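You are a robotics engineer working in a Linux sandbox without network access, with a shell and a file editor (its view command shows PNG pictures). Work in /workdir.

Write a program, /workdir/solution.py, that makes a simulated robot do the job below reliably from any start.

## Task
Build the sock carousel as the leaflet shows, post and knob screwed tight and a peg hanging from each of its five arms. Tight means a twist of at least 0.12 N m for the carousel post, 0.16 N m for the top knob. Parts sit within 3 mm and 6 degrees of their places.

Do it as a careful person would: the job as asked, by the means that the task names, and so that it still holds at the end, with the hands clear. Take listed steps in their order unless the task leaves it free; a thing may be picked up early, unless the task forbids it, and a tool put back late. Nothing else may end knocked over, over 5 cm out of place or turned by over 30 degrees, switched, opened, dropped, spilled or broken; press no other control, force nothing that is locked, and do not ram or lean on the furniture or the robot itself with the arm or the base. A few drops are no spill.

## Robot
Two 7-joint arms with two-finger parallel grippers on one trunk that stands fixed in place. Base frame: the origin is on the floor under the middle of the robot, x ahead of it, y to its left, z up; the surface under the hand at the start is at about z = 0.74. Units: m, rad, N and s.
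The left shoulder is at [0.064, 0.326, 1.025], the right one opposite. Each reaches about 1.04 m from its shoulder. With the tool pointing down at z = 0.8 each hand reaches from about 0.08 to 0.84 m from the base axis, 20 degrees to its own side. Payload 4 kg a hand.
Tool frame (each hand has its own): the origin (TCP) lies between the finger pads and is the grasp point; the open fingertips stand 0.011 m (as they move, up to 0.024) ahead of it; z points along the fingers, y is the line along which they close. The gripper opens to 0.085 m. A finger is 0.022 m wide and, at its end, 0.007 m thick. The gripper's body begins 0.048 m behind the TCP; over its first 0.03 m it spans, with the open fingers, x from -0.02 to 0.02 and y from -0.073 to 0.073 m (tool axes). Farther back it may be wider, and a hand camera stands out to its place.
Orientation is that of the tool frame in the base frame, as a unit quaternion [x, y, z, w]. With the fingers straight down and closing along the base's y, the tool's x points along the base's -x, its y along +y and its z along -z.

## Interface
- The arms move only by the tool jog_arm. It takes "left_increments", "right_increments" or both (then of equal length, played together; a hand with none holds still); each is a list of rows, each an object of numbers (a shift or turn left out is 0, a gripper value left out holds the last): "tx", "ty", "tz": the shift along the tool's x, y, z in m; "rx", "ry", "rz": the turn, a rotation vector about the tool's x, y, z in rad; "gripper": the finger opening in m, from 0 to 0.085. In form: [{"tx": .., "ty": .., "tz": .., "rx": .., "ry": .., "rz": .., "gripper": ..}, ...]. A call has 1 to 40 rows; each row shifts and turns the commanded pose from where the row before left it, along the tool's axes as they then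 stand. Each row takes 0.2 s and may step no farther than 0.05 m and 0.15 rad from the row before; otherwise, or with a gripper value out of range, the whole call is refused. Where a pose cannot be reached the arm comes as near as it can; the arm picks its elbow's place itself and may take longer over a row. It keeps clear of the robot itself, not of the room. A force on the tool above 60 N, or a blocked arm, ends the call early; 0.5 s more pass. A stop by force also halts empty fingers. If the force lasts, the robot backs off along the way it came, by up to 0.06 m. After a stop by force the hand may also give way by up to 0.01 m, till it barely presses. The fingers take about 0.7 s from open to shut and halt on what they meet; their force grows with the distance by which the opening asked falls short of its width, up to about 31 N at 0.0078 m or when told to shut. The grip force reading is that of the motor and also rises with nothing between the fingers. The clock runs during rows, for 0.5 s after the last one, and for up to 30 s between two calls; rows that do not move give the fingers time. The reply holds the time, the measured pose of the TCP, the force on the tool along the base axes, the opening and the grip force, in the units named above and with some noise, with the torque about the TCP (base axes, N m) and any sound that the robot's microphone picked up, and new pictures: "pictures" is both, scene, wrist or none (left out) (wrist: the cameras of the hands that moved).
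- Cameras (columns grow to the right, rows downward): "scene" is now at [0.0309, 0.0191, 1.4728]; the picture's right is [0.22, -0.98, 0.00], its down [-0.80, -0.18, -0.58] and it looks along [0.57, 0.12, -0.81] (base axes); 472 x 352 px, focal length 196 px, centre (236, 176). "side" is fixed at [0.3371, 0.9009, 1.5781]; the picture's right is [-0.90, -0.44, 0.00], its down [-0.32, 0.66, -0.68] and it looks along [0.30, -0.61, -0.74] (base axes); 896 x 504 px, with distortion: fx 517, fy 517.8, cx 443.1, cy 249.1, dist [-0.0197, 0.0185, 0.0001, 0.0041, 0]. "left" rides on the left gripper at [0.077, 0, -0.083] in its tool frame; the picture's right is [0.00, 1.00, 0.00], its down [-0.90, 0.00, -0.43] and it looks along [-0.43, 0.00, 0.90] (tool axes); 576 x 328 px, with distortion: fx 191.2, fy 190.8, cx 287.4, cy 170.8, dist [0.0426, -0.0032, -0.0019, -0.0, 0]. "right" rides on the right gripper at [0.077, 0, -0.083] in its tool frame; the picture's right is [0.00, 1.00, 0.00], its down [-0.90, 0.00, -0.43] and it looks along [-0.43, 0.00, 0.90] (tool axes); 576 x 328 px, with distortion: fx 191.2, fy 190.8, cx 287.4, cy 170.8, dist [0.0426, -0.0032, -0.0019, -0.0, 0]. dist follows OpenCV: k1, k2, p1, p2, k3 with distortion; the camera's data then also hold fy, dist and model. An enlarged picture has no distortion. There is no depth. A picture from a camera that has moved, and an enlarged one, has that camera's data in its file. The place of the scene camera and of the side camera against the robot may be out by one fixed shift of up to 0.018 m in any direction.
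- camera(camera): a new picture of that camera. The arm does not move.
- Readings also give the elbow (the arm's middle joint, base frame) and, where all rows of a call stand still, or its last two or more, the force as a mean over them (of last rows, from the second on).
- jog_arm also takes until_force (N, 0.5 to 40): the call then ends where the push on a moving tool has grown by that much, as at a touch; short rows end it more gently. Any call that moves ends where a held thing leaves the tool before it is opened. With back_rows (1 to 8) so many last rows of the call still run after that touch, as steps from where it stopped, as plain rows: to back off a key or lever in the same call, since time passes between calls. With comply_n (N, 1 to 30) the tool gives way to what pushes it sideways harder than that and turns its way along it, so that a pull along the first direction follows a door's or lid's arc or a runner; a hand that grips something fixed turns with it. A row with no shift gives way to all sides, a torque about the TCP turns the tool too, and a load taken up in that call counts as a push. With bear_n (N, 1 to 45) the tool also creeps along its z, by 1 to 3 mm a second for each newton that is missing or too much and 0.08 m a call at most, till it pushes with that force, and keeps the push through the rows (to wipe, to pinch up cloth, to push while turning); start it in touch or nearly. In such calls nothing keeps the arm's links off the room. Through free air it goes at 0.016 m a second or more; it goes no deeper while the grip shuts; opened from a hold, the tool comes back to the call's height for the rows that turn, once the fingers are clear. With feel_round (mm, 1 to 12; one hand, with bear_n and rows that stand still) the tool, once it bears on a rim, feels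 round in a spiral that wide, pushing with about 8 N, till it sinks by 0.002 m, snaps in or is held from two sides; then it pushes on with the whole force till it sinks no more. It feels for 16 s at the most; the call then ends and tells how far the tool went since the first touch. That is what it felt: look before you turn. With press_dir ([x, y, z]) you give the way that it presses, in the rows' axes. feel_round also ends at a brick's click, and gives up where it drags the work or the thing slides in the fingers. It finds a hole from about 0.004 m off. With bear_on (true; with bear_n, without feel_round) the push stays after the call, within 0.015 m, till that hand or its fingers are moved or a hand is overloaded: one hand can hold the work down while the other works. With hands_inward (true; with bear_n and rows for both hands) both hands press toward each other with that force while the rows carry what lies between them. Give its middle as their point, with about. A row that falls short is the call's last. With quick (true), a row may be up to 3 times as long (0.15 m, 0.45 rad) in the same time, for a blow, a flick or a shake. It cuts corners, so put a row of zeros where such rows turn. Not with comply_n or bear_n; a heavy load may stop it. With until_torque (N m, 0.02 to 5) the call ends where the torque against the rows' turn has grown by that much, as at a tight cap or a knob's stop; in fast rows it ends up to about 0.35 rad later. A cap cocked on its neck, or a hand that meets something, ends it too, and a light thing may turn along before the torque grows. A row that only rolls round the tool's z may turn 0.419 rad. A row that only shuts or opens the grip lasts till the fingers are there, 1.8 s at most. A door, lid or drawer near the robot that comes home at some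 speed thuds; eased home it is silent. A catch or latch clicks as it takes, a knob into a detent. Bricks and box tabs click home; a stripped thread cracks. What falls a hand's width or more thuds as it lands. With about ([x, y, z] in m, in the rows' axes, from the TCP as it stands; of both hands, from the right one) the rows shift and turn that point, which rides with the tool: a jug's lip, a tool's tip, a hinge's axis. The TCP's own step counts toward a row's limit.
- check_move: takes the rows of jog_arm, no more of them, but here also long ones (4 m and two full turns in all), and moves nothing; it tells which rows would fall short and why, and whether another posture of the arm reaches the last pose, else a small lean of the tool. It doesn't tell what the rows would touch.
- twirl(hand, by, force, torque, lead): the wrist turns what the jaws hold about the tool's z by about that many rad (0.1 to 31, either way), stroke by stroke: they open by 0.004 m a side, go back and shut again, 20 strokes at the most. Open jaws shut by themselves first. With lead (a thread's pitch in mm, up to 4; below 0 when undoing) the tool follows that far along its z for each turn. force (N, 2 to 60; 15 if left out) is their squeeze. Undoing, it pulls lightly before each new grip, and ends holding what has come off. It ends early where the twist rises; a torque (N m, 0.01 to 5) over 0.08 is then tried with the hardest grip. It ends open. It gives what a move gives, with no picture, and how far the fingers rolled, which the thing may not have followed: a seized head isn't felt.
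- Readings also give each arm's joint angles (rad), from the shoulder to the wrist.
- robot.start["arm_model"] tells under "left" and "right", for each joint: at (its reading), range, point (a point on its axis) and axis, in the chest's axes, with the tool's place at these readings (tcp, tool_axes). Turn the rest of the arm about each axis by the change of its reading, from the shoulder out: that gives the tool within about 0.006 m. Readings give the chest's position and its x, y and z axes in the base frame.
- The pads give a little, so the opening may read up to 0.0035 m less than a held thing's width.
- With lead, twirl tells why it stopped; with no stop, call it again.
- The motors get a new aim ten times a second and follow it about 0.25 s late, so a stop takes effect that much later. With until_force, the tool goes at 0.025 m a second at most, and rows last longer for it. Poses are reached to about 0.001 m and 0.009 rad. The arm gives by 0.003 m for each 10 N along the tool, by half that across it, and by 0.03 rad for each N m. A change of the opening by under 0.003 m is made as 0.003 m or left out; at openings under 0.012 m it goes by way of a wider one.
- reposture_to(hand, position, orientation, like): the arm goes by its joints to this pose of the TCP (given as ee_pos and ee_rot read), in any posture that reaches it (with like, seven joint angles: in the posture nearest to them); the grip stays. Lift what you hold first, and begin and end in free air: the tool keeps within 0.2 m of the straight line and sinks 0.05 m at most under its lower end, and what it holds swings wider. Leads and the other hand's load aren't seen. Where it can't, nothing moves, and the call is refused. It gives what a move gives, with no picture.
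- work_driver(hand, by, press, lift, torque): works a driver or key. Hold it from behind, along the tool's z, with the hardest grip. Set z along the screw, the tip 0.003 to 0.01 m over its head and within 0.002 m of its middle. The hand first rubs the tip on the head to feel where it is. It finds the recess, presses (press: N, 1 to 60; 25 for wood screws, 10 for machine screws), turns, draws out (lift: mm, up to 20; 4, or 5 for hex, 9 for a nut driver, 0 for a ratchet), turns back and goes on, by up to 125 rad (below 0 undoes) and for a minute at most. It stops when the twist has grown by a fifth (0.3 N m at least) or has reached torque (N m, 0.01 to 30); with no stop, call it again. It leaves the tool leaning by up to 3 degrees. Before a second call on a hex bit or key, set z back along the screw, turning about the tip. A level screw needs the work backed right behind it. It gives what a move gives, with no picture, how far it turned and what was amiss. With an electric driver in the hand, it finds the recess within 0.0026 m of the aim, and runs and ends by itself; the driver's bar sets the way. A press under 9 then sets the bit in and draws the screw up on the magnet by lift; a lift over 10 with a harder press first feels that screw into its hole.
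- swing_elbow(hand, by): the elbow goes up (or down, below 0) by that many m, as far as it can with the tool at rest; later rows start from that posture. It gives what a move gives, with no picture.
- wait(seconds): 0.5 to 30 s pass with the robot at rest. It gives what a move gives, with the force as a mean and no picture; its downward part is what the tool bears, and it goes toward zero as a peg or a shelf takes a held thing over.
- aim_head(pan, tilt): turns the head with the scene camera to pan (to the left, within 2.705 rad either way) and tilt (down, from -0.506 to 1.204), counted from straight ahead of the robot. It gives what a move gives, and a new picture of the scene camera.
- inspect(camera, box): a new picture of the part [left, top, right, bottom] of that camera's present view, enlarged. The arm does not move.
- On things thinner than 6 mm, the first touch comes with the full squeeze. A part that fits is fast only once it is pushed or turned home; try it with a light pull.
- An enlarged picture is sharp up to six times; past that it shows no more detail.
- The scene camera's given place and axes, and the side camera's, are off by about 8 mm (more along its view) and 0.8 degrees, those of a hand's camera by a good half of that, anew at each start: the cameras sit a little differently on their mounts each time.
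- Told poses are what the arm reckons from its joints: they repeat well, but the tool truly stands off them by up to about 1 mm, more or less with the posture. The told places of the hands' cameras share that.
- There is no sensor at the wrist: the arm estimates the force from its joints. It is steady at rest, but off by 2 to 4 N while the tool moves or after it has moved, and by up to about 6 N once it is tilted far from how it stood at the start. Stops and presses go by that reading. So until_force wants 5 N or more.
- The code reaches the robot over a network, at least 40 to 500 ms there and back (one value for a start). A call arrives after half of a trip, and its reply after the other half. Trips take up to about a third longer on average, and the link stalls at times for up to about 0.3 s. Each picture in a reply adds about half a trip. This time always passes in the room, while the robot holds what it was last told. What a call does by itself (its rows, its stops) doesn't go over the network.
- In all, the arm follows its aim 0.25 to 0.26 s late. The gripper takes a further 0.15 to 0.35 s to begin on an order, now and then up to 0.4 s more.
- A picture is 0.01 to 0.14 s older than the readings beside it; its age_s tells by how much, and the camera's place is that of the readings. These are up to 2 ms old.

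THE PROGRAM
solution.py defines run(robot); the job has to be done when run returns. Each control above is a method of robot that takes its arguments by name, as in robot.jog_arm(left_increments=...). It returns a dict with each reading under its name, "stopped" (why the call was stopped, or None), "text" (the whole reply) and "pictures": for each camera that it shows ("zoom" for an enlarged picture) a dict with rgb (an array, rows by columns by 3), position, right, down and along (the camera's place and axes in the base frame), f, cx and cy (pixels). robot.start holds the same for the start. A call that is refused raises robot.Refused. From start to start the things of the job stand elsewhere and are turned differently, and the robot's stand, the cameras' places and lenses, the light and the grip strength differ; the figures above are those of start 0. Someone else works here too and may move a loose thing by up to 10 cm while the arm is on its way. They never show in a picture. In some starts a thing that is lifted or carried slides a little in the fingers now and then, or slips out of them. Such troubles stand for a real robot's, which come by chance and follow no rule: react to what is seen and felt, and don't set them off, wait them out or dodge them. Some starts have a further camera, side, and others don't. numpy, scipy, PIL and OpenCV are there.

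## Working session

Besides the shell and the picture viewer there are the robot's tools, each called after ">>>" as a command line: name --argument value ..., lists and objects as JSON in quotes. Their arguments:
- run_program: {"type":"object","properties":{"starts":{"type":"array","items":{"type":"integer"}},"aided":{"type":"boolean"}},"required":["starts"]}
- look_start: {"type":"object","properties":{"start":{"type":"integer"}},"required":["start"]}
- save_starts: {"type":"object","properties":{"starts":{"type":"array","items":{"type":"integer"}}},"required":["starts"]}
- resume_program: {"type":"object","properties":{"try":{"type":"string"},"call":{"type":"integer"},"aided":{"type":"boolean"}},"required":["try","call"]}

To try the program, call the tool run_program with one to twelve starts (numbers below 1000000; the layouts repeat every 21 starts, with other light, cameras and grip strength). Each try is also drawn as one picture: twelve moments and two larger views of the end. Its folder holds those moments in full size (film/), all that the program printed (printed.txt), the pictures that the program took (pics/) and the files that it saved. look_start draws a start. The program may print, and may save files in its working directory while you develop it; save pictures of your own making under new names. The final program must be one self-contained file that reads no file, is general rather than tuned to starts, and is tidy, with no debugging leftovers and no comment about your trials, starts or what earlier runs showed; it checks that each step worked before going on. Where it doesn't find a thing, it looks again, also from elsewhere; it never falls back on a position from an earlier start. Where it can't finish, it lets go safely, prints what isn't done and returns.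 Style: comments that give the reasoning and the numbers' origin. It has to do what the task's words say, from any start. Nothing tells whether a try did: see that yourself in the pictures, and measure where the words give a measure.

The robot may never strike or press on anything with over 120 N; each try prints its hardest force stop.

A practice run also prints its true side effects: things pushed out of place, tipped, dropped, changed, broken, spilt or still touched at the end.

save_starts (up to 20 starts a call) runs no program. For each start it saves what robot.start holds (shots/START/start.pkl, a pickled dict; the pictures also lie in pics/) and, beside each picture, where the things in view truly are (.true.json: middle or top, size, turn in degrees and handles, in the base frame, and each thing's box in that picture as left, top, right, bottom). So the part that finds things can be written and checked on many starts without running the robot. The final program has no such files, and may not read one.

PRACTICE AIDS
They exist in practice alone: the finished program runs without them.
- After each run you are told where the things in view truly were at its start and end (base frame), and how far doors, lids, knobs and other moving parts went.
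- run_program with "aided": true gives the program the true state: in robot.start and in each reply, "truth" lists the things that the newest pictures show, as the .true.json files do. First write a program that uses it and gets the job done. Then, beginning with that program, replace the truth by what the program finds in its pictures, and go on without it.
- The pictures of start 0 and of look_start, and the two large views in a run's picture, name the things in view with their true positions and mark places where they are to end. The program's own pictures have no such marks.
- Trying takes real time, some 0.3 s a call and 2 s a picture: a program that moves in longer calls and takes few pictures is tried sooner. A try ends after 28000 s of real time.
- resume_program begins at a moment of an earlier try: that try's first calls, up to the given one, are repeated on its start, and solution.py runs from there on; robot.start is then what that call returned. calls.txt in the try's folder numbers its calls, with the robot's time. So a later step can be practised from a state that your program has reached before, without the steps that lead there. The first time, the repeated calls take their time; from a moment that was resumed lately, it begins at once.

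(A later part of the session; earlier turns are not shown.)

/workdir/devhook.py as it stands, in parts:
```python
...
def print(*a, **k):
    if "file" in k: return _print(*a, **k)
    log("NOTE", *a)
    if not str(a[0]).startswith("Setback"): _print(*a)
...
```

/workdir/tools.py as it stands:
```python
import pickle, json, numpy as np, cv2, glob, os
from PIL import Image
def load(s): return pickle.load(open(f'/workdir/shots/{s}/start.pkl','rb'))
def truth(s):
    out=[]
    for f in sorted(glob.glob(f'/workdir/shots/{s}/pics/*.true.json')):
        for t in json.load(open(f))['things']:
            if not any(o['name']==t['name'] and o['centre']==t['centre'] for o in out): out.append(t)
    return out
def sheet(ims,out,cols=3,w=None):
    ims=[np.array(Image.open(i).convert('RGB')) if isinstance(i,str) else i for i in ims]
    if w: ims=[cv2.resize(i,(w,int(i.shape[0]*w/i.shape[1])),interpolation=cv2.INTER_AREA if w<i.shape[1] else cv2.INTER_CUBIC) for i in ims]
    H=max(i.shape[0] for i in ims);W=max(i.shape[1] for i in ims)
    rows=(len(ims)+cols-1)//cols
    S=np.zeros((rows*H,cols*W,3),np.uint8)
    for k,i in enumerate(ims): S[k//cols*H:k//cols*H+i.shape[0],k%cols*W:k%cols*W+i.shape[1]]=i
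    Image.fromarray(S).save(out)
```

```bash
cd /workdir; cat src/60_planning* | tail -n +301; cat src/50_arms*
```

```text
                 - 0.15 * np.linalg.norm(spots - thing.middle[:2], axis=1))
        found = []
        while np.isfinite(merit.max()) and len(found) < count:
            spot = spots[merit.argmax()]
            merit[np.linalg.norm(spots - spot, axis=1) < 0.09] = -np.inf
            placed = [Thing.lying(thing.kind, rest, spot, yaw) for rest in rests for yaw in np.arange(12) * np.pi / 6]
            seats = [Seat(None, t.pose, rest=t.rest, drop=drop)
                     for t in placed if tree.query(t.skin[::3, :2])[0].min() > ROOM
                     for drop in (0, DROP) if not (drop and t.rest == "on end")]
            found += [seats] * bool(seats)
        return found

    def move_from(self, thing, stop, seats, more=()):
        """The move to these seats that there would be if the thing lay at that stop, and more stood on the table."""
        later = copy.copy(self.world)
        later.forget(thing)
        later.built = later.built + list(more)
        return Planner(later, self.hands).best_move(stop.filled(thing.kind), seats)

    def regrasp(self, thing, rests, seats):
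        """The move that lays a thing down on one of these rests, such that it can go on to one of the seats."""
        kind, moves = thing.kind, []
        for stops in self.free_seats(thing, rests):
            picks = self.pick_costs(kind, [stop.filled(kind).pose for stop in stops])
            onward = (picks + self.seat_costs(kind, seats, picks).min(axis=1, keepdims=True)).min(axis=(0, 2))
            for stop, cost in zip(stops, onward):
                stop.cost += cost
            move = self.best_move(thing, stops)
            # So far the onward move is only known to be within reach, not to be free.
            if move and self.move_from(thing, move.seat, seats):
                moves.append(move)
            if len(moves) == 2:
                break
        return min(moves, key=lambda move: move.cost, default=None)

    def ways(self, thing, seats):
        """Ever longer ways to a seat, each given by its first move, or None."""
        turns, stops = thing.kind.rests[thing.rest].turns, thing.kind.stops
        # A hub on its rim is first laid flat, where it shows for certain which face has the sockets.
        yield None if thing.kind is HUB and turns else self.best_move(thing, seats)
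        yield self.regrasp(thing, stops(max(turns - 1, 0)), seats)
        # Else it is turned one step nearer to upright, if need be from a handier place.
        nearer = sum(self.free_seats(thing, stops(turns - 1), 3), [])
        yield self.best_move(thing, nearer) if nearer else None
        yield self.regrasp(thing, [thing.rest], nearer) if nearer else None

    def upright_shift(self):
        """How the foot has to move for a hand to stand upright over the knob; 7 mm or less can be left."""
        foot = self.world.built[0].pose.p
        way = min(((hand.chain.shoulder - foot) * [1, 1, 0] for hand in self.hands), key=np.linalg.norm)
        excess = np.linalg.norm(way) - UPRIGHT_REACH
        return unit(way) * excess * (excess > 7 * MM)

    def finished(self):
        return Thing(FINISHED, self.world.built[0].pose.shifted(self.upright_shift()))

    def stays_in_reach(self, thing, stop=None):
        """Whether a thing could still be lifted from its place, or from that stop, once the carousel stands."""
        stop = stop or Seat(None, thing.pose, rest=thing.rest)
        return self.move_from(thing, stop, [stop], [self.finished()]) is not None

    def aside(self, thing):
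        """The move that takes a thing out of the way."""
        for stops in self.free_seats(thing, thing.kind.stops(thing.kind.rests[thing.rest].turns)):
            move = self.best_move(thing, stops)
            if move and self.stays_in_reach(thing, move.seat):
                return move
        return None

    def strokes(self, thing):
        """The pushes that a thing has room for: where on the table each starts, its shift, and its cost."""
        skin, tree = thing.skin, KDTree(self.world.obstacles([thing])[:, :2])
        near = [t for t in self.world.things([thing]) if t.distance(skin).min() < 0.12]

        def gap(points):
            return min([t.distance(points).min() for t in near], default=ROOM)

        # Pushed in the middle, it goes about straight; pushed near one end, it swings round the other.
        along = (skin - thing.middle) @ np.linalg.svd(skin - skin.mean(axis=0), full_matrices=False)[2][0]
        spots = [(thing.middle, 1 + 0 * along)] + [(skin[end > 0.9].mean(axis=0), end) for sign in (1, -1)
                                                   for end in [ramp(sign * along, -along.max(), along.max())]]
        least = min(gap(skin), 2 * MM) - 1.5 * MM
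        for (spot, shares), way in itertools.product(spots, compass(24)):
            # The fingertips are 22 mm wide.
            behind = ((skin - spot)[np.abs((skin - spot) @ np.cross(UP, way)) < 12 * MM] @ way).min() - 18 * MM
            for steps in range(1, 12):
                moved = skin + np.outer(shares, 0.01 * steps * way)
                if gap(moved) < least:
                    break
                if steps in (5, 8, 11):
                    room = np.minimum(tree.query(moved[:, :2])[0], 0.1).mean()
                    yield (np.r_[(spot + behind * way)[:2], TABLE], 0.01 * steps * way,
                           4 * np.linalg.norm(moved.mean(axis=0)[:2] - HANDY) - 30 * room)

    def nudge(self, thing):
        """How the shut fingers can push a thing into the open: the hand, its pose behind the thing, and its shift."""
        shut, everything, others = gripper_shapes(0)[1], self.world.obstacles(), self.world.obstacles([thing])
        R = np.array([tool_facing(heading(way) + roll, tilt, heading(way)) for tilt in (0, 0.3, 0.6, 0.75, 0.9, 1.05)
                      for way in compass(24) for roll in np.arange(4 if tilt else 1) * np.pi / 2])
        # From a point on the table to the TCP, with the gripper 3 mm above it; the tips must be what is lowest.
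        offsets = np.c_[-fingertip(0) * R[:, :2, 2], 3 * MM - (R[:, 2] @ shut.hull.T).min(axis=1)]
        low = offsets[:, 2] + fingertip(0) * R[:, 2, 2] < 16 * MM
        R, offsets = R[low], offsets[low]
        for start, shift, _ in sorted(self.strokes(thing), key=lambda stroke: stroke[2]):
            p = start + offsets
            stops = [p - LOOK_BACK * R[..., 2], p, p + shift, p + shift - RETREAT * R[..., 2]]
            run = np.stack(stops, axis=1), np.stack([R] * len(stops), axis=1)
            costs = np.array([hand.chain.ease(*run)[0] + R[:, 2, 2] for hand in self.hands])
            for h, k in ranked(costs):
                hand, pose = self.hands[h], Pose(p[k], R[k])
                stroke = [pose.shifted(share * shift) for share in np.linspace(0, 1, 6)]
                if (all(self.gap(shut, backed(pose, back), everything) > 2 * MM + 0.08 * back
                        for back in np.linspace(0, LOOK_BACK, 4))
                        and all(self.gap(shut, where, others) > 2 * MM for where in stroke + [backed(stroke[-1], RETREAT)])
                        and all(self.forearm_clear(hand, hand.chain.solve(where), others) for where in stroke[::5])):
                    return hand, pose, shift
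        return None

    def outlook(self, hand, seat):
        """A pose near a seat from which the camera sees its mouth past the fingers and what they hold."""
        entry = (seat.pose @ hand.load.pose.inv()).shifted((seat.depth + HOVER) * UP)
        mouth = circle_marks(seat.pose(hand.load.kind.nose) + seat.depth * UP, 14 * MM)[0]
        points, back, side = self.world.obstacles(), behind_camera(entry.R), entry.R[:, 1]
        near = [(0, up * UP + behind * back + aside * side) for up, behind, aside in itertools.product(
            (0.015, 0.03, 0.05), (0, 0.015, 0.03, 0.05), (0, 0.03, -0.03))]
        # From farther off the errors cancel less well. It is for jaws that close upright, of which the lower hides much.
        far = [(0.3, 0.02 * UP + length * way) for length in (0.04, 0.06, 0.08) for way in compass(12)]
        options = []
        for cost, shift in near + far:
            pose = entry.shifted(shift)
            eye = pose(hand.lens.p)
            hidden = np.any([shape.hides(where.inv()(mouth), where.inv()(eye), 2 * MM) for shape, where in (
                (gripper_shapes(round(hand.opening / MM))[0], pose), (hand.load.shape, pose @ hand.load.pose))], axis=0)
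            options.append((cost + hidden.mean() + 3 * pose.gap(entry)[0], pose))
        for _, pose in sorted(options, key=lambda option: option[0]):
            if (self.clearance(pose, hand.opening, points, hand.load) > 12 * MM
                    and hand.chain.solve(pose, entry) is not None):
                return pose, entry
        raise Trouble(f"the {hand.name} hand cannot get over the seat")

# ---------------------------------------------------------------- the arms

class Trouble(Exception):
    """A step went wrong; the message says how."""


# The joints' ranges, less a margin, and clear of the stretched shoulder, elbow and wrist (at 0).
JOINTS_LOW = np.array([-2.9, 0.15, -2.9, 0.27, -2.9, 0.3, -2.85])
JOINTS_HIGH = np.array([2.9, 2.0, 2.9, 2.42, 2.9, 1.95, 2.85])
SWIVELS = (0.3, 0.65, 0.0)  # how far the elbow leans outward from upright, in order of preference


def tool_facing(yaw, tilt=0.0, toward=0.0):
    """Fingers down and the camera on the side of `yaw`; then the fingers tilted out toward a heading."""
    return turn(tilt * np.array([np.sin(toward), -np.cos(toward), 0])) @ about_z(yaw) @ OVER


def backed(pose, distance):
    return pose.shifted(-distance * pose.R[:, 2])


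class Chain:
    """The joints of one arm."""

    def __init__(self, model, chest):
        self.points, self.axes = chest(model["point"]), unit(model["axis"]) @ chest.R.T
        self.tool = chest @ Pose(model["tcp"], Rotation.from_matrix(np.transpose(model["tool_axes"])).as_matrix())
        self.readings = np.array(model["at"])
        # With all joints at zero the arm points straight up, and rolls and bends alternate.
        tool, points, axes = self.forward(np.zeros(7))
        self.shoulder, self.straight = np.r_[points[0, :2], points[1, 2]], tool.R
        self.lengths = np.diff([*points[1::2, 2], tool.p[2]])
        self.signs, self.side = np.sign(axes[:, 1] + axes[:, 2]), np.sign(self.shoulder[1])

    def forward(self, joints):
        """The tool's pose, and a point on and the direction of each joint's axis."""
        frame, points, axes = Pose(), [], []
        for point, axis, R in zip(self.points, self.axes, turn((joints - self.readings)[:, None] * self.axes)):
            points.append(frame(point))
            axes.append(frame.R @ axis)
            frame = frame @ Pose(point - R @ point, R)
        return frame @ self.tool, np.array(points), np.array(axes)

    def postures(self, p, R, swivel):
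        """Joint angles for many tool poses at once, and how awkward each is (infinite if out of reach)."""
        upper, fore, last = self.lengths
        wrist = p - last * R[..., 2]
        span = np.linalg.norm(wrist - self.shoulder, axis=-1, keepdims=True)
        line = (wrist - self.shoulder) / span
        up = unit(UP - line[..., 2:] * line)
        along = (span ** 2 + upper ** 2 - fore ** 2) / (2 * span)
        elbow = self.shoulder + along * line + np.sqrt(np.maximum(upper ** 2 - along ** 2, 0)) * (
            np.cos(swivel) * up + np.sin(swivel) * self.side * np.cross(up, line))
        frame, angles = np.eye(3), []
        for link in (elbow - self.shoulder, wrist - elbow, R[..., 2]):
            x, y, z = np.moveaxis((unit(link)[..., None, :] @ frame)[..., 0, :], -1, 0)
            roll, bend = np.arctan2(y, x), np.arccos(np.clip(z, -1, 1))
            angles += [roll, bend]
            frame = frame @ Rotation.from_euler("ZY", np.c_[roll.ravel(), bend.ravel()]).as_matrix().reshape(R.shape)
        left = frame.swapaxes(-1, -2) @ R @ self.straight.T
        joints = np.stack(angles + [np.arctan2(left[..., 1, 0], left[..., 0, 0])], axis=-1) * self.signs
        margin = np.minimum(joints - JOINTS_LOW, JOINTS_HIGH - joints)
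        # The room is only known to be free over the table, and the other arm waits on its own side.
        room = np.maximum(0.45, np.abs(p[..., 1]) + 0.03)
        inside = np.minimum(self.side * wrist[..., 1], self.side * p[..., 1]) > -0.27
        # The robot keeps its wrists about 0.1 m off its trunk and off the other shoulder.
        inside &= wrist[..., 0] > np.interp(self.side * wrist[..., 1], (-0.27, 0, 0.3), (0.22, 0.14, 0.1))
        for joint in (elbow, wrist):
            inside &= np.abs(joint[..., 1]) < room + 0.1 * (joint[..., 2] > 1.25)
        cost = 4 * (np.maximum(0.35 - margin, 0) ** 2).sum(axis=-1)
        return joints, np.where(inside & (margin.min(axis=-1) > 0), cost, np.inf)

    def ease(self, p, R):
        """For runs of poses (last axis but one): the cost of the best swivel that keeps them in one sweep, and it."""
        costs = []
        for rank, swivel in enumerate(SWIVELS):
            joints, cost = self.postures(p, R, swivel)
            smooth = np.ptp(joints, axis=-2).max(axis=-1) < 1.2
            costs.append(np.where(smooth, cost.max(axis=-1) + 0.08 * rank, np.inf))
        return np.min(costs, axis=0), np.take(SWIVELS, np.argmin(costs, axis=0))

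    def solve(self, *poses):
        """The joints for the first of these poses, such that the others can follow; None if they cannot."""
        p, R = np.array([pose.p for pose in poses]), np.array([pose.R for pose in poses])
        cost, swivel = self.ease(p, R)
        if np.isinf(cost):
            return None
        joints = self.postures(p, R, swivel)[0][0]
        # The real links are set off sideways by 25 mm in all, which a few damped Newton steps take up.
        for _ in range(5):
            tool, points, axes = self.forward(joints)
            J = np.vstack([np.cross(axes, tool.p - points).T, 0.3 * axes.T])
            miss = np.r_[p[0] - tool.p, 0.3 * Rotation.from_matrix(R[0] @ tool.R.T).as_rotvec()]
            joints = joints + J.T @ np.linalg.solve(J @ J.T + 1e-4 * np.eye(6), miss)
        return joints


class Hand:
    """One arm with its gripper and its camera."""

    def __init__(self, robot, name):
        self.robot, self.name, start = robot, name, robot.start
        self.chain = Chain(start["arm_model"][name], Pose(start["chest position"], np.transpose(start["chest axes"])))
        # The thing in the fingers with its pose in the tool frame, its width there, and the pose to put it back at.
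        self.load, self.load_width, self.origin, self.opening = None, 0.0, None, 0.0
        self.barred = []  # poses that the arm has set out for, but not got to
        self.read(start)
        picture = start["pictures"][name]
        self.intrinsics = np.array([[picture["f"], 0, picture["cx"]],
                                    [0, picture.get("fy", picture["f"]), picture["cy"]], [0, 0, 1]])
        self.distortion = np.array(picture.get("dist", np.zeros(5)), float)
        self.frame_size = np.array(picture["rgb"].shape[1::-1])
        # The camera's place on the tool as told, and as it turns out to be.
        self.mount = self.lens = self.pose.inv() @ picture_pose(picture)
        self.home = Pose([0.44, 0.42 * self.chain.side, 1.12], tool_facing(0))

    def read(self, reply):
        before, self.opening, self.clock = self.opening, reply[f"{self.name}_width"], reply["time_s"]
        self.pose = Pose(reply[f"{self.name}_ee_pos"], Rotation.from_quat(reply[f"{self.name}_ee_rot"]).as_matrix())
        self.joints, self.force = np.array(reply[f"{self.name}_joint angles"]), reply[f"{self.name}_wrist_force"]
        # While the fingers keep hold of a part, their opening is steady to a millimetre.
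        if self.load and (abs(self.opening - before) > 1.5 * MM or not self.grips(self.load_width)):
            raise Trouble(f"the {self.load.kind.name} has slipped")
        return reply

    @property
    def held(self):
        """The thing in the fingers, where it is now."""
        return self.load and Thing(self.load.kind, self.pose @ self.load.pose)

    def grips(self, width):
        # The pads give, so the opening may read up to 3.5 mm less than a thing's width.
        return -3.5 * MM < self.opening - width < 2 * MM

    def play(self, rows, **options):
        for first in range(0, len(rows), 40):
            reply = self.read(self.robot.jog_arm(**{f"{self.name}_increments": rows[first:first + 40]}, **options))
            if reply["stopped"]:
                break
        return reply

    def jog(self, *poses, step=0.02, **options):
        """Goes along straight lines, `step` a row, and then stands still for a row."""
        rows, last = [], self.pose
        for pose in poses:
            distance, angle = last.gap(pose)
            count = int(max(distance / step, angle / 0.1)) + 1
            marks = [last.toward(pose, k / count) for k in range(count + 1)]
            for one, next_one in zip(marks, marks[1:]):
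                row = one.inv() @ next_one
                rows.append(dict(zip(("tx", "ty", "tz", "rx", "ry", "rz"),
                                     np.r_[row.p, Rotation.from_matrix(row.R).as_rotvec()].tolist())))
            last = pose
        return self.play(rows + [{"tz": 0.0}], **options)

    def reposture(self, pose, joints):
        """Tells whether the robot took the order; it refuses some free ways as a whole."""
        try:
            self.read(self.robot.reposture_to(
                hand=self.name, position=pose.p.tolist(), orientation=Rotation.from_matrix(pose.R).as_quat().tolist(),
                like=joints.tolist()))
        except self.robot.Refused:
            return False
        return True

    def go(self, pose, joints, splits=2):
        """Goes by the joints, if need be in shorter stretches, and at last by a jog."""
        road = np.linspace(self.joints, joints, 5)
        places = np.array([self.chain.forward(q)[0].p for q in road])
        # Where this road strays 0.2 m from the straight line or sinks by 0.05 m, the robot would choose another.
        strays = (np.linalg.norm(places - np.linspace(places[0], places[-1], 5), axis=1).max() > 0.14
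                  or places[:, 2].min() < places[[0, -1], 2].min() - 0.035)
        if splits and strays or not self.reposture(pose, joints):
            if splits:
                self.go(self.chain.forward(road[2])[0], road[2], splits - 1)
                return self.go(pose, joints, splits - 1)
            self.jog(pose, until_force=15)
        distance, angle = self.pose.gap(pose)
        if distance > 5 * MM or angle > 0.1:
            if np.linalg.norm(self.force) > 12:
                self.jog(self.pose.shifted(0.05 * unit(self.force)), step=5 * MM, until_force=15)
            raise Trouble(f"the {self.name} arm was stopped on its way")

    def settle(self, pose):
        """A short move that has to end exactly: by the joints it is good to 0.5 mm, as a jog to 1 mm."""
        self.go(pose, self.joints, 0)

    def set_fingers(self, opening):
        self.play([{"gripper": float(np.clip(opening, 0, 0.085))}])

    def zoom(self, box):
        return View(self.robot.inspect(camera=self.name, box=[int(b) for b in box])["pictures"]["zoom"], self)

    def photo(self, points, margin):
        """An enlarged picture of these points and a margin round them; beyond six times it would show no more."""
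        local = np.maximum((self.pose @ self.lens).inv()(np.atleast_2d(points)), [-1, -1, 0.03])
        uv = cv2.projectPoints(local, np.zeros(3), np.zeros(3), self.intrinsics, self.distortion)[0][:, 0]
        spare = margin * self.intrinsics[0, 0] / local[:, 2:]
        low, high = np.clip([(uv - spare).min(axis=0), (uv + spare).max(axis=0)], 0, self.frame_size)
        # Whatever the box, the picture comes in the frame's proportions.
        half = np.clip(((high - low) / self.frame_size).max() / 2, 1 / 12, 0.46) * self.frame_size[1]
        centre = np.clip((low + high) / 2, half, self.frame_size - half)
        return self.zoom(np.round(np.r_[centre - half, centre + half]))
```

View /workdir/v/a.png

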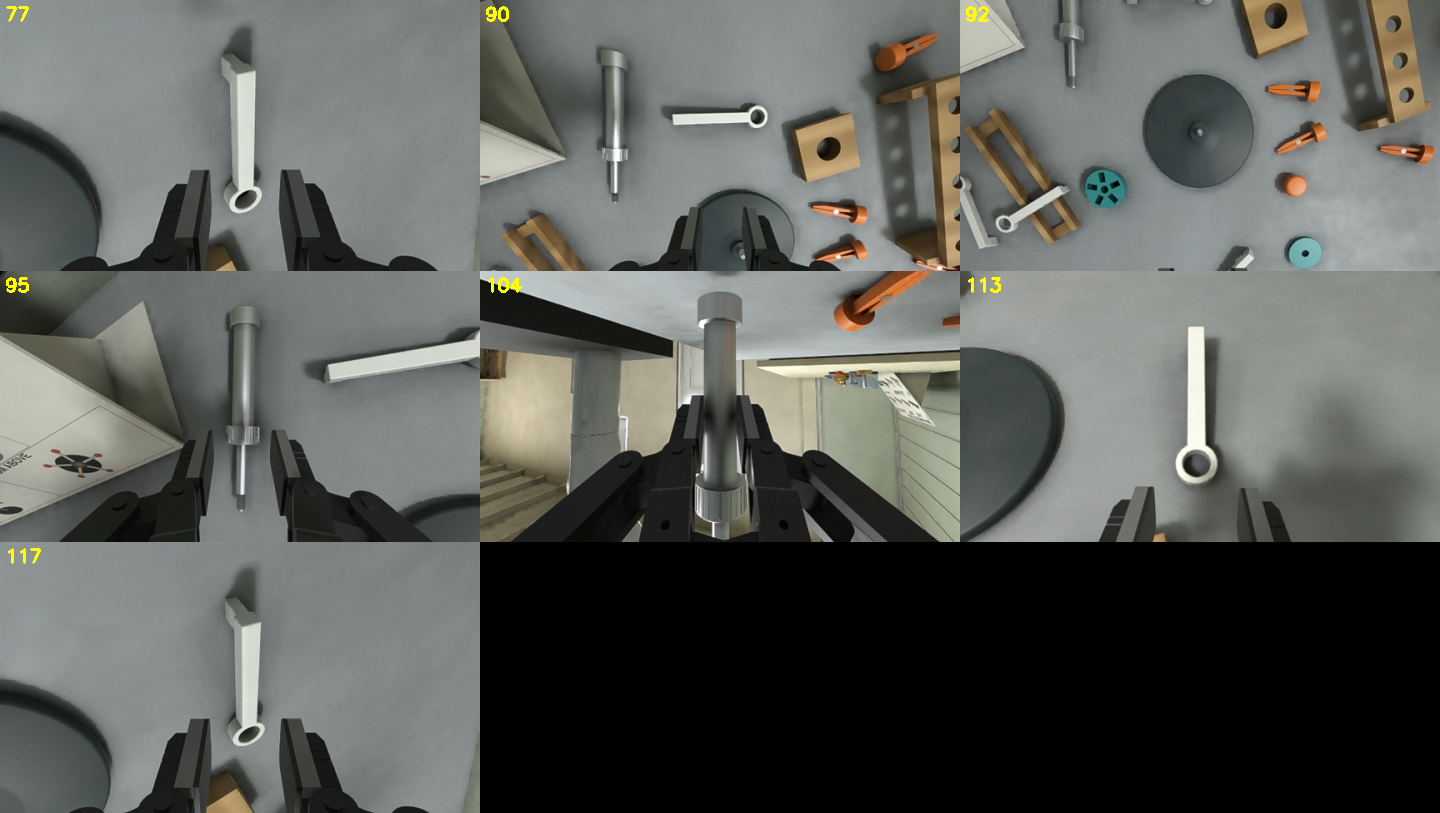

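View /workdir/v/b.png

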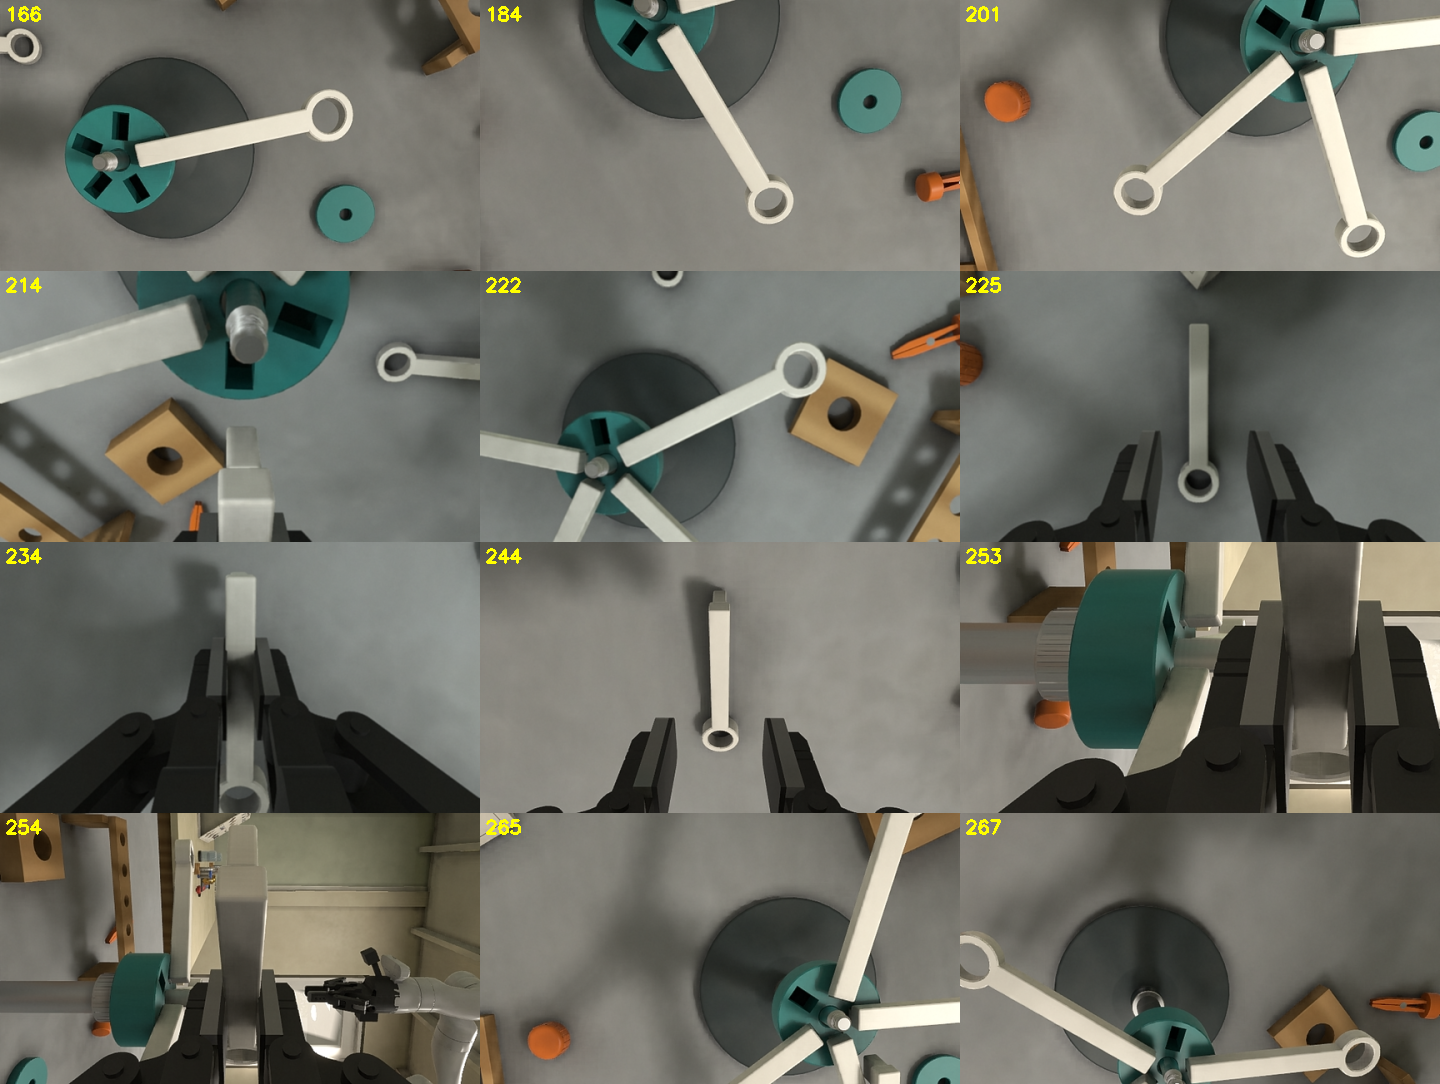

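View /workdir/v/a.png

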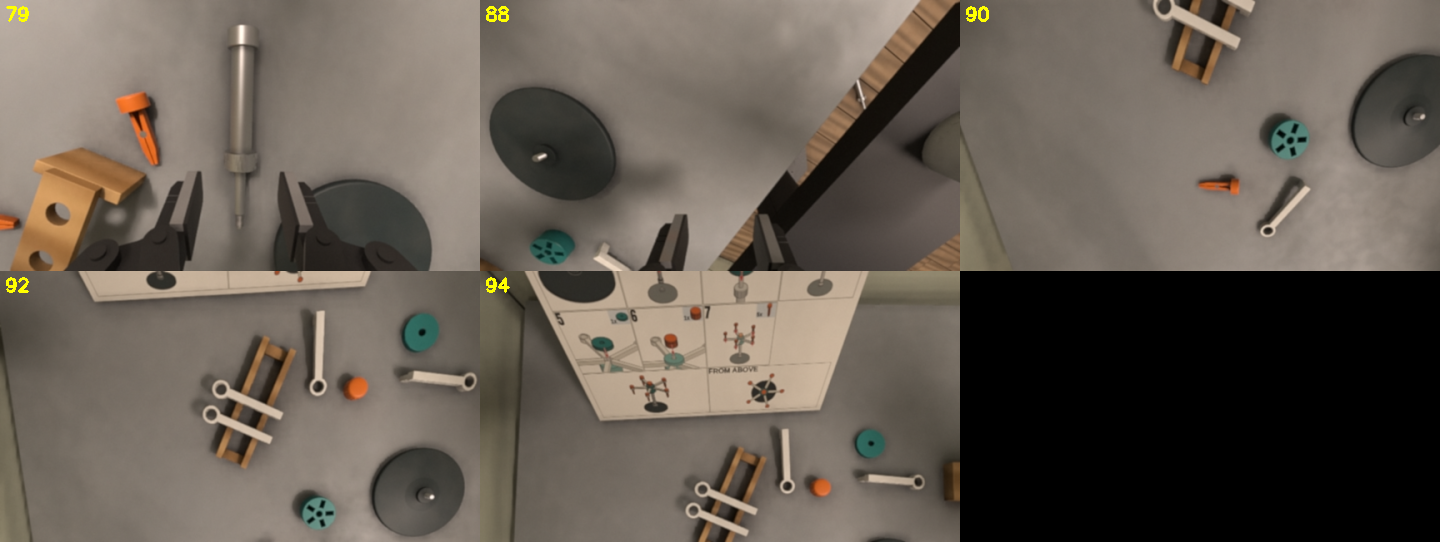

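```bash
cd /workdir; ls -t ex | head -40 | tr '\n' ' '; echo; cat dev.py; cat ex/dry.py; cat ed.py; for d in runs/0{1,2,3}*; do n=$(ls $d/v0*.pkl 2>/dev/null | wc -l); [ $n -gt 0 ] && echo -n "$d:$n "; done
```

```text
t131.py t134.py dry.py hub2.py foot2.py edit6.py c120.pkl edit5.py onfoot.py edit4.py w120.pkl foot.py edit3.py spin.py knob2.py face2.py edit2.py edit1.py face.py col.py fl.py knob.py names.py stuck.py ml.py ins.py odd.py q6.py p3.py p2.py p1.py t5.py t2.py t4.py bias.py slide.py t3.py t1.py inhand.py why.py 
from tools import *
import time,sys
exec(''.join(open(f).read() for f in sorted(glob.glob('/workdir/src/*.py'))))
np.set_printoptions(precision=2,suppress=True,linewidth=200)
KINDS = {k.name: k for k in list(globals().values()) if isinstance(k, Kind) and k is not HEM}
def load_things(ds): return [Thing(KINDS[n], Pose(*p), r, s) for n, p, r, s in ds]
class FH: pass
def world_of(st):
    w=World();w.stand,w.loose,w.built=[load_things(st[k]) for k in('stand','loose','built')];w.tumbled={KINDS[n] for n in st['tumbled']};return w
def last_state(run):
    f=f'{run}/end.pkl'
    return pickle.load(open(f,'rb')) if os.path.exists(f) else pickle.load(open(sorted(glob.glob(run+'/v*.pkl'))[-1],'rb'))['state']
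def getview(f,final=True):
    d=pickle.load(open(f,'rb'));h=FH();h.name=d['hand'];h.pose=Pose(*d['pose']);h.opening=d['opening']
    st=(last_state(os.path.dirname(f)) if final else d['state'])['hands'][h.name];h.mount=Pose(*st['mount']);h.lens=Pose(*st['lens'])
    ld=load_things(d['state']['hands'][h.name]['load']);h.load=ld[0] if ld else None;h.held=h.load and Thing(h.load.kind,h.pose@h.load.pose)
    pic=dict(d['pic'],rgb=cv2.imdecode(d['png'],1));v=View(pic,h);v.rgb=pic['rgb'];v.world=world_of(d['state']);v.truth=d['truth'];v.pic=pic;v.state=d['state'];return v
def V(run,n):
    if not os.path.exists(run): run='runs/'+run
    return getview(f'{run}/v{n:04d}.pkl')
def overlay(v,things,s=1.5,hiders=(),colours=None):
    im=cv2.resize(v.rgb,None,fx=s,fy=s,interpolation=cv2.INTER_CUBIC);c=v.camera
    for k,t in enumerate(things):
        P,T=v.edges(t.shape,t.pose,[h for h in hiders if h is not t])
        for u in (c.project(t.pose(P))+0.5)*s-0.5: cv2.circle(im,tuple(np.round(u*8).astype(int).tolist()),6,colours[k] if colours else (255,0,255),-1,cv2.LINE_AA,3)
    return im
class _R: pass
def resume(f):
    d=pickle.load(open(f,'rb'));r=_R()
    for p in d["pictures"].values(): p["rgb"]=np.zeros((328,576,3))
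    r.start={**d['readings'],'arm_model':d['arm_model'],'pictures':d['pictures']}
    j=Builder(r);st=d['state'];j.world=j.planner.world=world_of(st)
    for h in j.hands:
        x=st["hands"][h.name]; h.lens,h.mount=Pose(*x["lens"]),Pose(*x["mount"]); h.load=(load_things(x["load"]) or [None])[0]; h.load_width=x.get("width",0)
    return j
# planning-only run of the whole job
from ex.q7 import *
def dry(b,once=False):
    w=b.world;P=b.planner;out=[]
    def say(*a): out.append(' '.join(map(str,a)))
    def travel(hand,*run):
        rd=P.road(hand,*run);hand.pose,hand.joints=rd[-1]
    def at(hand,pose):
        q=hand.chain.solve(pose);hand.pose=pose
        if q is not None: hand.joints=q
    b.travel=travel
    b.seek=lambda *a:None;w.observe=lambda *a:None
    for h in b.hands: h.photo=lambda *a:None
    def carry(m):
        say(describe(m));h=m.hand;pose=m.thing.pose@m.grasp;b.work_with(h);h.opening=m.opening
        travel(h,backed(pose,LOOK_BACK),pose,pose.shifted(m.way_out[-1]));at(h,pose.shifted(m.way_out[-1]));w.forget(m.thing)
        h.load=Thing(m.thing.kind,m.grasp.inv());h.opening=h.load_width=m.width
        goal=m.seat.pose@m.grasp
        if m.seat.host: travel(h,*P.outlook(h,m.seat))
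        else: travel(h,goal.shifted(.029*UP),goal.shifted(HOVER*UP));w.loose.append(m.seat.filled(m.thing.kind))
        h.load=None;h.opening+=.01;at(h,backed(goal,RETREAT));return m
    b.carry=carry
    def drag(shift):
        f=w.built[0]
        for t in b.parts_near(f.skin+shift,.005): carry(P.aside(t))
        m=P.best_move(f,[Seat(None,f.pose.shifted(shift))],[shift]);say('drag',describe(m));assert m;f.pose=f.pose.shifted(shift)
    b.drag_foot=drag
    b.insert=lambda *a:None;b.screw=lambda *a:True;b.release=lambda h:None
    def review(parts):
        middle=np.mean([t.middle for t in parts],axis=0);radius=max(np.linalg.norm(t.middle-middle)+t.shape.radius for t in parts)+.015
        b.look_at(middle,radius,.1+radius)
    b.review=review;b.relocate=lambda:None
    for h in b.hands: h.clock=0
    try:
        if once:
            n=len(w.built)
            for _ in range(5):
                if len(w.built)==n: b.mount(b.to_do()[0])
            return out,len(w.built)==n
        for _ in range(30):
            if b.to_do(): b.mount(b.to_do()[0])
    except Trouble as x: say('TROUBLE',x,[(t.kind.name,t.rest,(t.middle*1e3).round()) for t in w.lying(b.to_do()[0])])
    return out,b.to_do()
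def builder(a):
    if a.isdigit():
        j=cached(f'runs/010_start{a}');b=Builder.__new__(Builder);b.__dict__=j.__dict__;return b
    return resume(a)
if __name__=='__main__':
    for a in sys.argv[1:]:
        if a=='-v': continue
        t0=time.time();b=builder(a);out,left=dry(b)
        print(a,'moves',len(out),'left',len(left),'%.0fs'%(time.time()-t0),flush=True)
        print(*['   '+o for o in (out if '-v' in sys.argv else out[-2:] if left else [])],sep='\n',end='\n' if left or '-v' in sys.argv else '',flush=True)
def sub(f,a,b,n=1):
    f=f if '.' in f else next(x for x in __import__('glob').glob('/workdir/src/*.py') if '/'+f in x)
    s=open(f).read(); assert s.count(a)>=1,(f,a); open(f,'w').write(s.replace(a,b,n))
def between(f,a,b,new):
    f=f if '.' in f else next(x for x in __import__('glob').glob('/workdir/src/*.py') if '/'+f in x)
    s=open(f).read(); i=s.index(a); j=s.index(b,i) if b else len(s); open(f,'w').write(s[:i]+new+s[j:])
runs/010_start0:25 runs/010_start1:26 runs/010_start10:26 runs/010_start11:25 runs/010_start2:26 runs/010_start3:26 runs/010_start4:26 runs/010_start5:26 runs/010_start6:25 runs/011_start2:30 runs/012_start2:7 runs/013_start2:7 runs/014_start2:5 runs/015_start2:3 runs/016_start2:26 runs/017_start2:6 runs/018_start2:15 runs/019_start2:15 runs/020_start2:40 runs/021_start2:2 runs/022_start2:28 runs/023_start0:103 runs/023_start1:100 runs/023_start3:105 runs/023_start4:93 runs/023_start5:94 runs/023_start6:101 runs/023_start7:110 runs/023_start8:101 runs/024_start10:94 runs/024_start11:111 runs/024_start12:48 runs/024_start13:92 runs/024_start14:89 runs/024_start15:90 runs/024_start16:112 runs/024_start17:102 runs/024_start18:99 runs/024_start19:88 runs/024_start2:92 runs/024_start9:29 runs/025_start12:154 runs/025_start15:123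 runs/025_start20:145 runs/025_start21:102 runs/025_start22:190 runs/025_start24:68 runs/025_start25:165 runs/025_start26:129 runs/025_start27:33 runs/025_start28:74 runs/025_start29:119 runs/025_start9:54 runs/027_start100:116 runs/027_start110:103 runs/027_start30:95 runs/027_start31:118 runs/027_start32:96 runs/027_start33:108 runs/028_start34:343 runs/028_start35:194 runs/028_start36:214 runs/028_start37:244 runs/030_start113:138 runs/030_start120:94 runs/030_start38:78 runs/031_start120:9 
```

```bash
cd /workdir; cat > ex/rests_eval2.py <<'E'
import pickle,numpy as np
out=pickle.load(open('ex/rests0.pkl','rb'))+pickle.load(open('ex/rests1.pkl','rb'))
def cls(r): return 0 if r in('upright','on rails') else 2 if r=='upside down' else 1
for k in (0,2,3,4):
  for s0 in (.6,.5):
   for prior in (1,1.05,1.1):
    res={}
    for f,px,rs,n,tilt,c in out:
        b=max(rs,key=lambda r:r[1]*(1+k*max(r[2]-s0,0))*(prior if cls(r[0])==0 else 1))
        if n!='carousel arm' or max(r[1] for r in rs)<.3: continue
        t=0 if tilt<30 else 2 if tilt>150 else 1
        res.setdefault(('far' if px>0.0008 else 'close',t),[]).append(cls(b[0])==t)
    print(k,s0,prior,{k:f'{sum(v)}/{len(v)}' for k,v in sorted(res.items())})
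E
python3 ex/rests_eval2.py
```

```text
0 0.6 1 {('close', 0): '61/83', ('close', 1): '15/15', ('close', 2): '14/15', ('far', 0): '24/46', ('far', 1): '13/14', ('far', 2): '13/14'}
0 0.6 1.05 {('close', 0): '69/83', ('close', 1): '15/15', ('close', 2): '14/15', ('far', 0): '32/46', ('far', 1): '13/14', ('far', 2): '11/14'}
0 0.6 1.1 {('close', 0): '76/83', ('close', 1): '15/15', ('close', 2): '13/15', ('far', 0): '37/46', ('far', 1): '13/14', ('far', 2): '9/14'}
0 0.5 1 {('close', 0): '61/83', ('close', 1): '15/15', ('close', 2): '14/15', ('far', 0): '24/46', ('far', 1): '13/14', ('far', 2): '13/14'}
0 0.5 1.05 {('close', 0): '69/83', ('close', 1): '15/15', ('close', 2): '14/15', ('far', 0): '32/46', ('far', 1): '13/14', ('far', 2): '11/14'}
0 0.5 1.1 {('close', 0): '76/83', ('close', 1): '15/15', ('close', 2): '13/15', ('far', 0): '37/46', ('far', 1): '13/14', ('far', 2): '9/14'}
2 0.6 1 {('close', 0): '79/83', ('close', 1): '15/15', ('close', 2): '14/15', ('far', 0): '35/46', ('far', 1): '13/14', ('far', 2): '12/14'}
2 0.6 1.05 {('close', 0): '80/83', ('close', 1): '15/15', ('close', 2): '14/15', ('far', 0): '38/46', ('far', 1): '13/14', ('far', 2): '12/14'}
2 0.6 1.1 {('close', 0): '80/83', ('close', 1): '15/15', ('close', 2): '14/15', ('far', 0): '40/46', ('far', 1): '13/14', ('far', 2): '9/14'}
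2 0.5 1 {('close', 0): '79/83', ('close', 1): '15/15', ('close', 2): '14/15', ('far', 0): '33/46', ('far', 1): '13/14', ('far', 2): '12/14'}
2 0.5 1.05 {('close', 0): '80/83', ('close', 1): '15/15', ('close', 2): '14/15', ('far', 0): '38/46', ('far', 1): '13/14', ('far', 2): '12/14'}
2 0.5 1.1 {('close', 0): '80/83', ('close', 1): '15/15', ('close', 2): '14/15', ('far', 0): '40/46', ('far', 1): '13/14', ('far', 2): '9/14'}
3 0.6 1 {('close', 0): '80/83', ('close', 1): '15/15', ('close', 2): '14/15', ('far', 0): '38/46', ('far', 1): '13/14', ('far', 2): '12/14'}
3 0.6 1.05 {('close', 0): '80/83', ('close', 1): '15/15', ('close', 2): '14/15', ('far', 0): '39/46', ('far', 1): '13/14', ('far', 2): '12/14'}
3 0.6 1.1 {('close', 0): '80/83', ('close', 1): '15/15', ('close', 2): '14/15', ('far', 0): '42/46', ('far', 1): '13/14', ('far', 2): '9/14'}
3 0.5 1 {('close', 0): '79/83', ('close', 1): '15/15', ('close', 2): '14/15', ('far', 0): '37/46', ('far', 1): '13/14', ('far', 2): '12/14'}
3 0.5 1.05 {('close', 0): '80/83', ('close', 1): '15/15', ('close', 2): '14/15', ('far', 0): '38/46', ('far', 1): '13/14', ('far', 2): '12/14'}
3 0.5 1.1 {('close', 0): '80/83', ('close', 1): '15/15', ('close', 2): '14/15', ('far', 0): '41/46', ('far', 1): '13/14', ('far', 2): '9/14'}
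4 0.6 1 {('close', 0): '80/83', ('close', 1): '15/15', ('close', 2): '14/15', ('far', 0): '38/46', ('far', 1): '14/14', ('far', 2): '12/14'}
4 0.6 1.05 {('close', 0): '80/83', ('close', 1): '15/15', ('close', 2): '14/15', ('far', 0): '39/46', ('far', 1): '14/14', ('far', 2): '12/14'}
4 0.6 1.1 {('close', 0): '80/83', ('close', 1): '15/15', ('close', 2): '14/15', ('far', 0): '41/46', ('far', 1): '14/14', ('far', 2): '9/14'}
4 0.5 1 {('close', 0): '80/83', ('close', 1): '15/15', ('close', 2): '14/15', ('far', 0): '38/46', ('far', 1): '13/14', ('far', 2): '12/14'}
4 0.5 1.05 {('close', 0): '80/83', ('close', 1): '15/15', ('close', 2): '14/15', ('far', 0): '39/46', ('far', 1): '13/14', ('far', 2): '12/14'}
4 0.5 1.1 {('close', 0): '80/83', ('close', 1): '15/15', ('close', 2): '14/15', ('far', 0): '42/46', ('far', 1): '13/14', ('far', 2): '9/14'}
```

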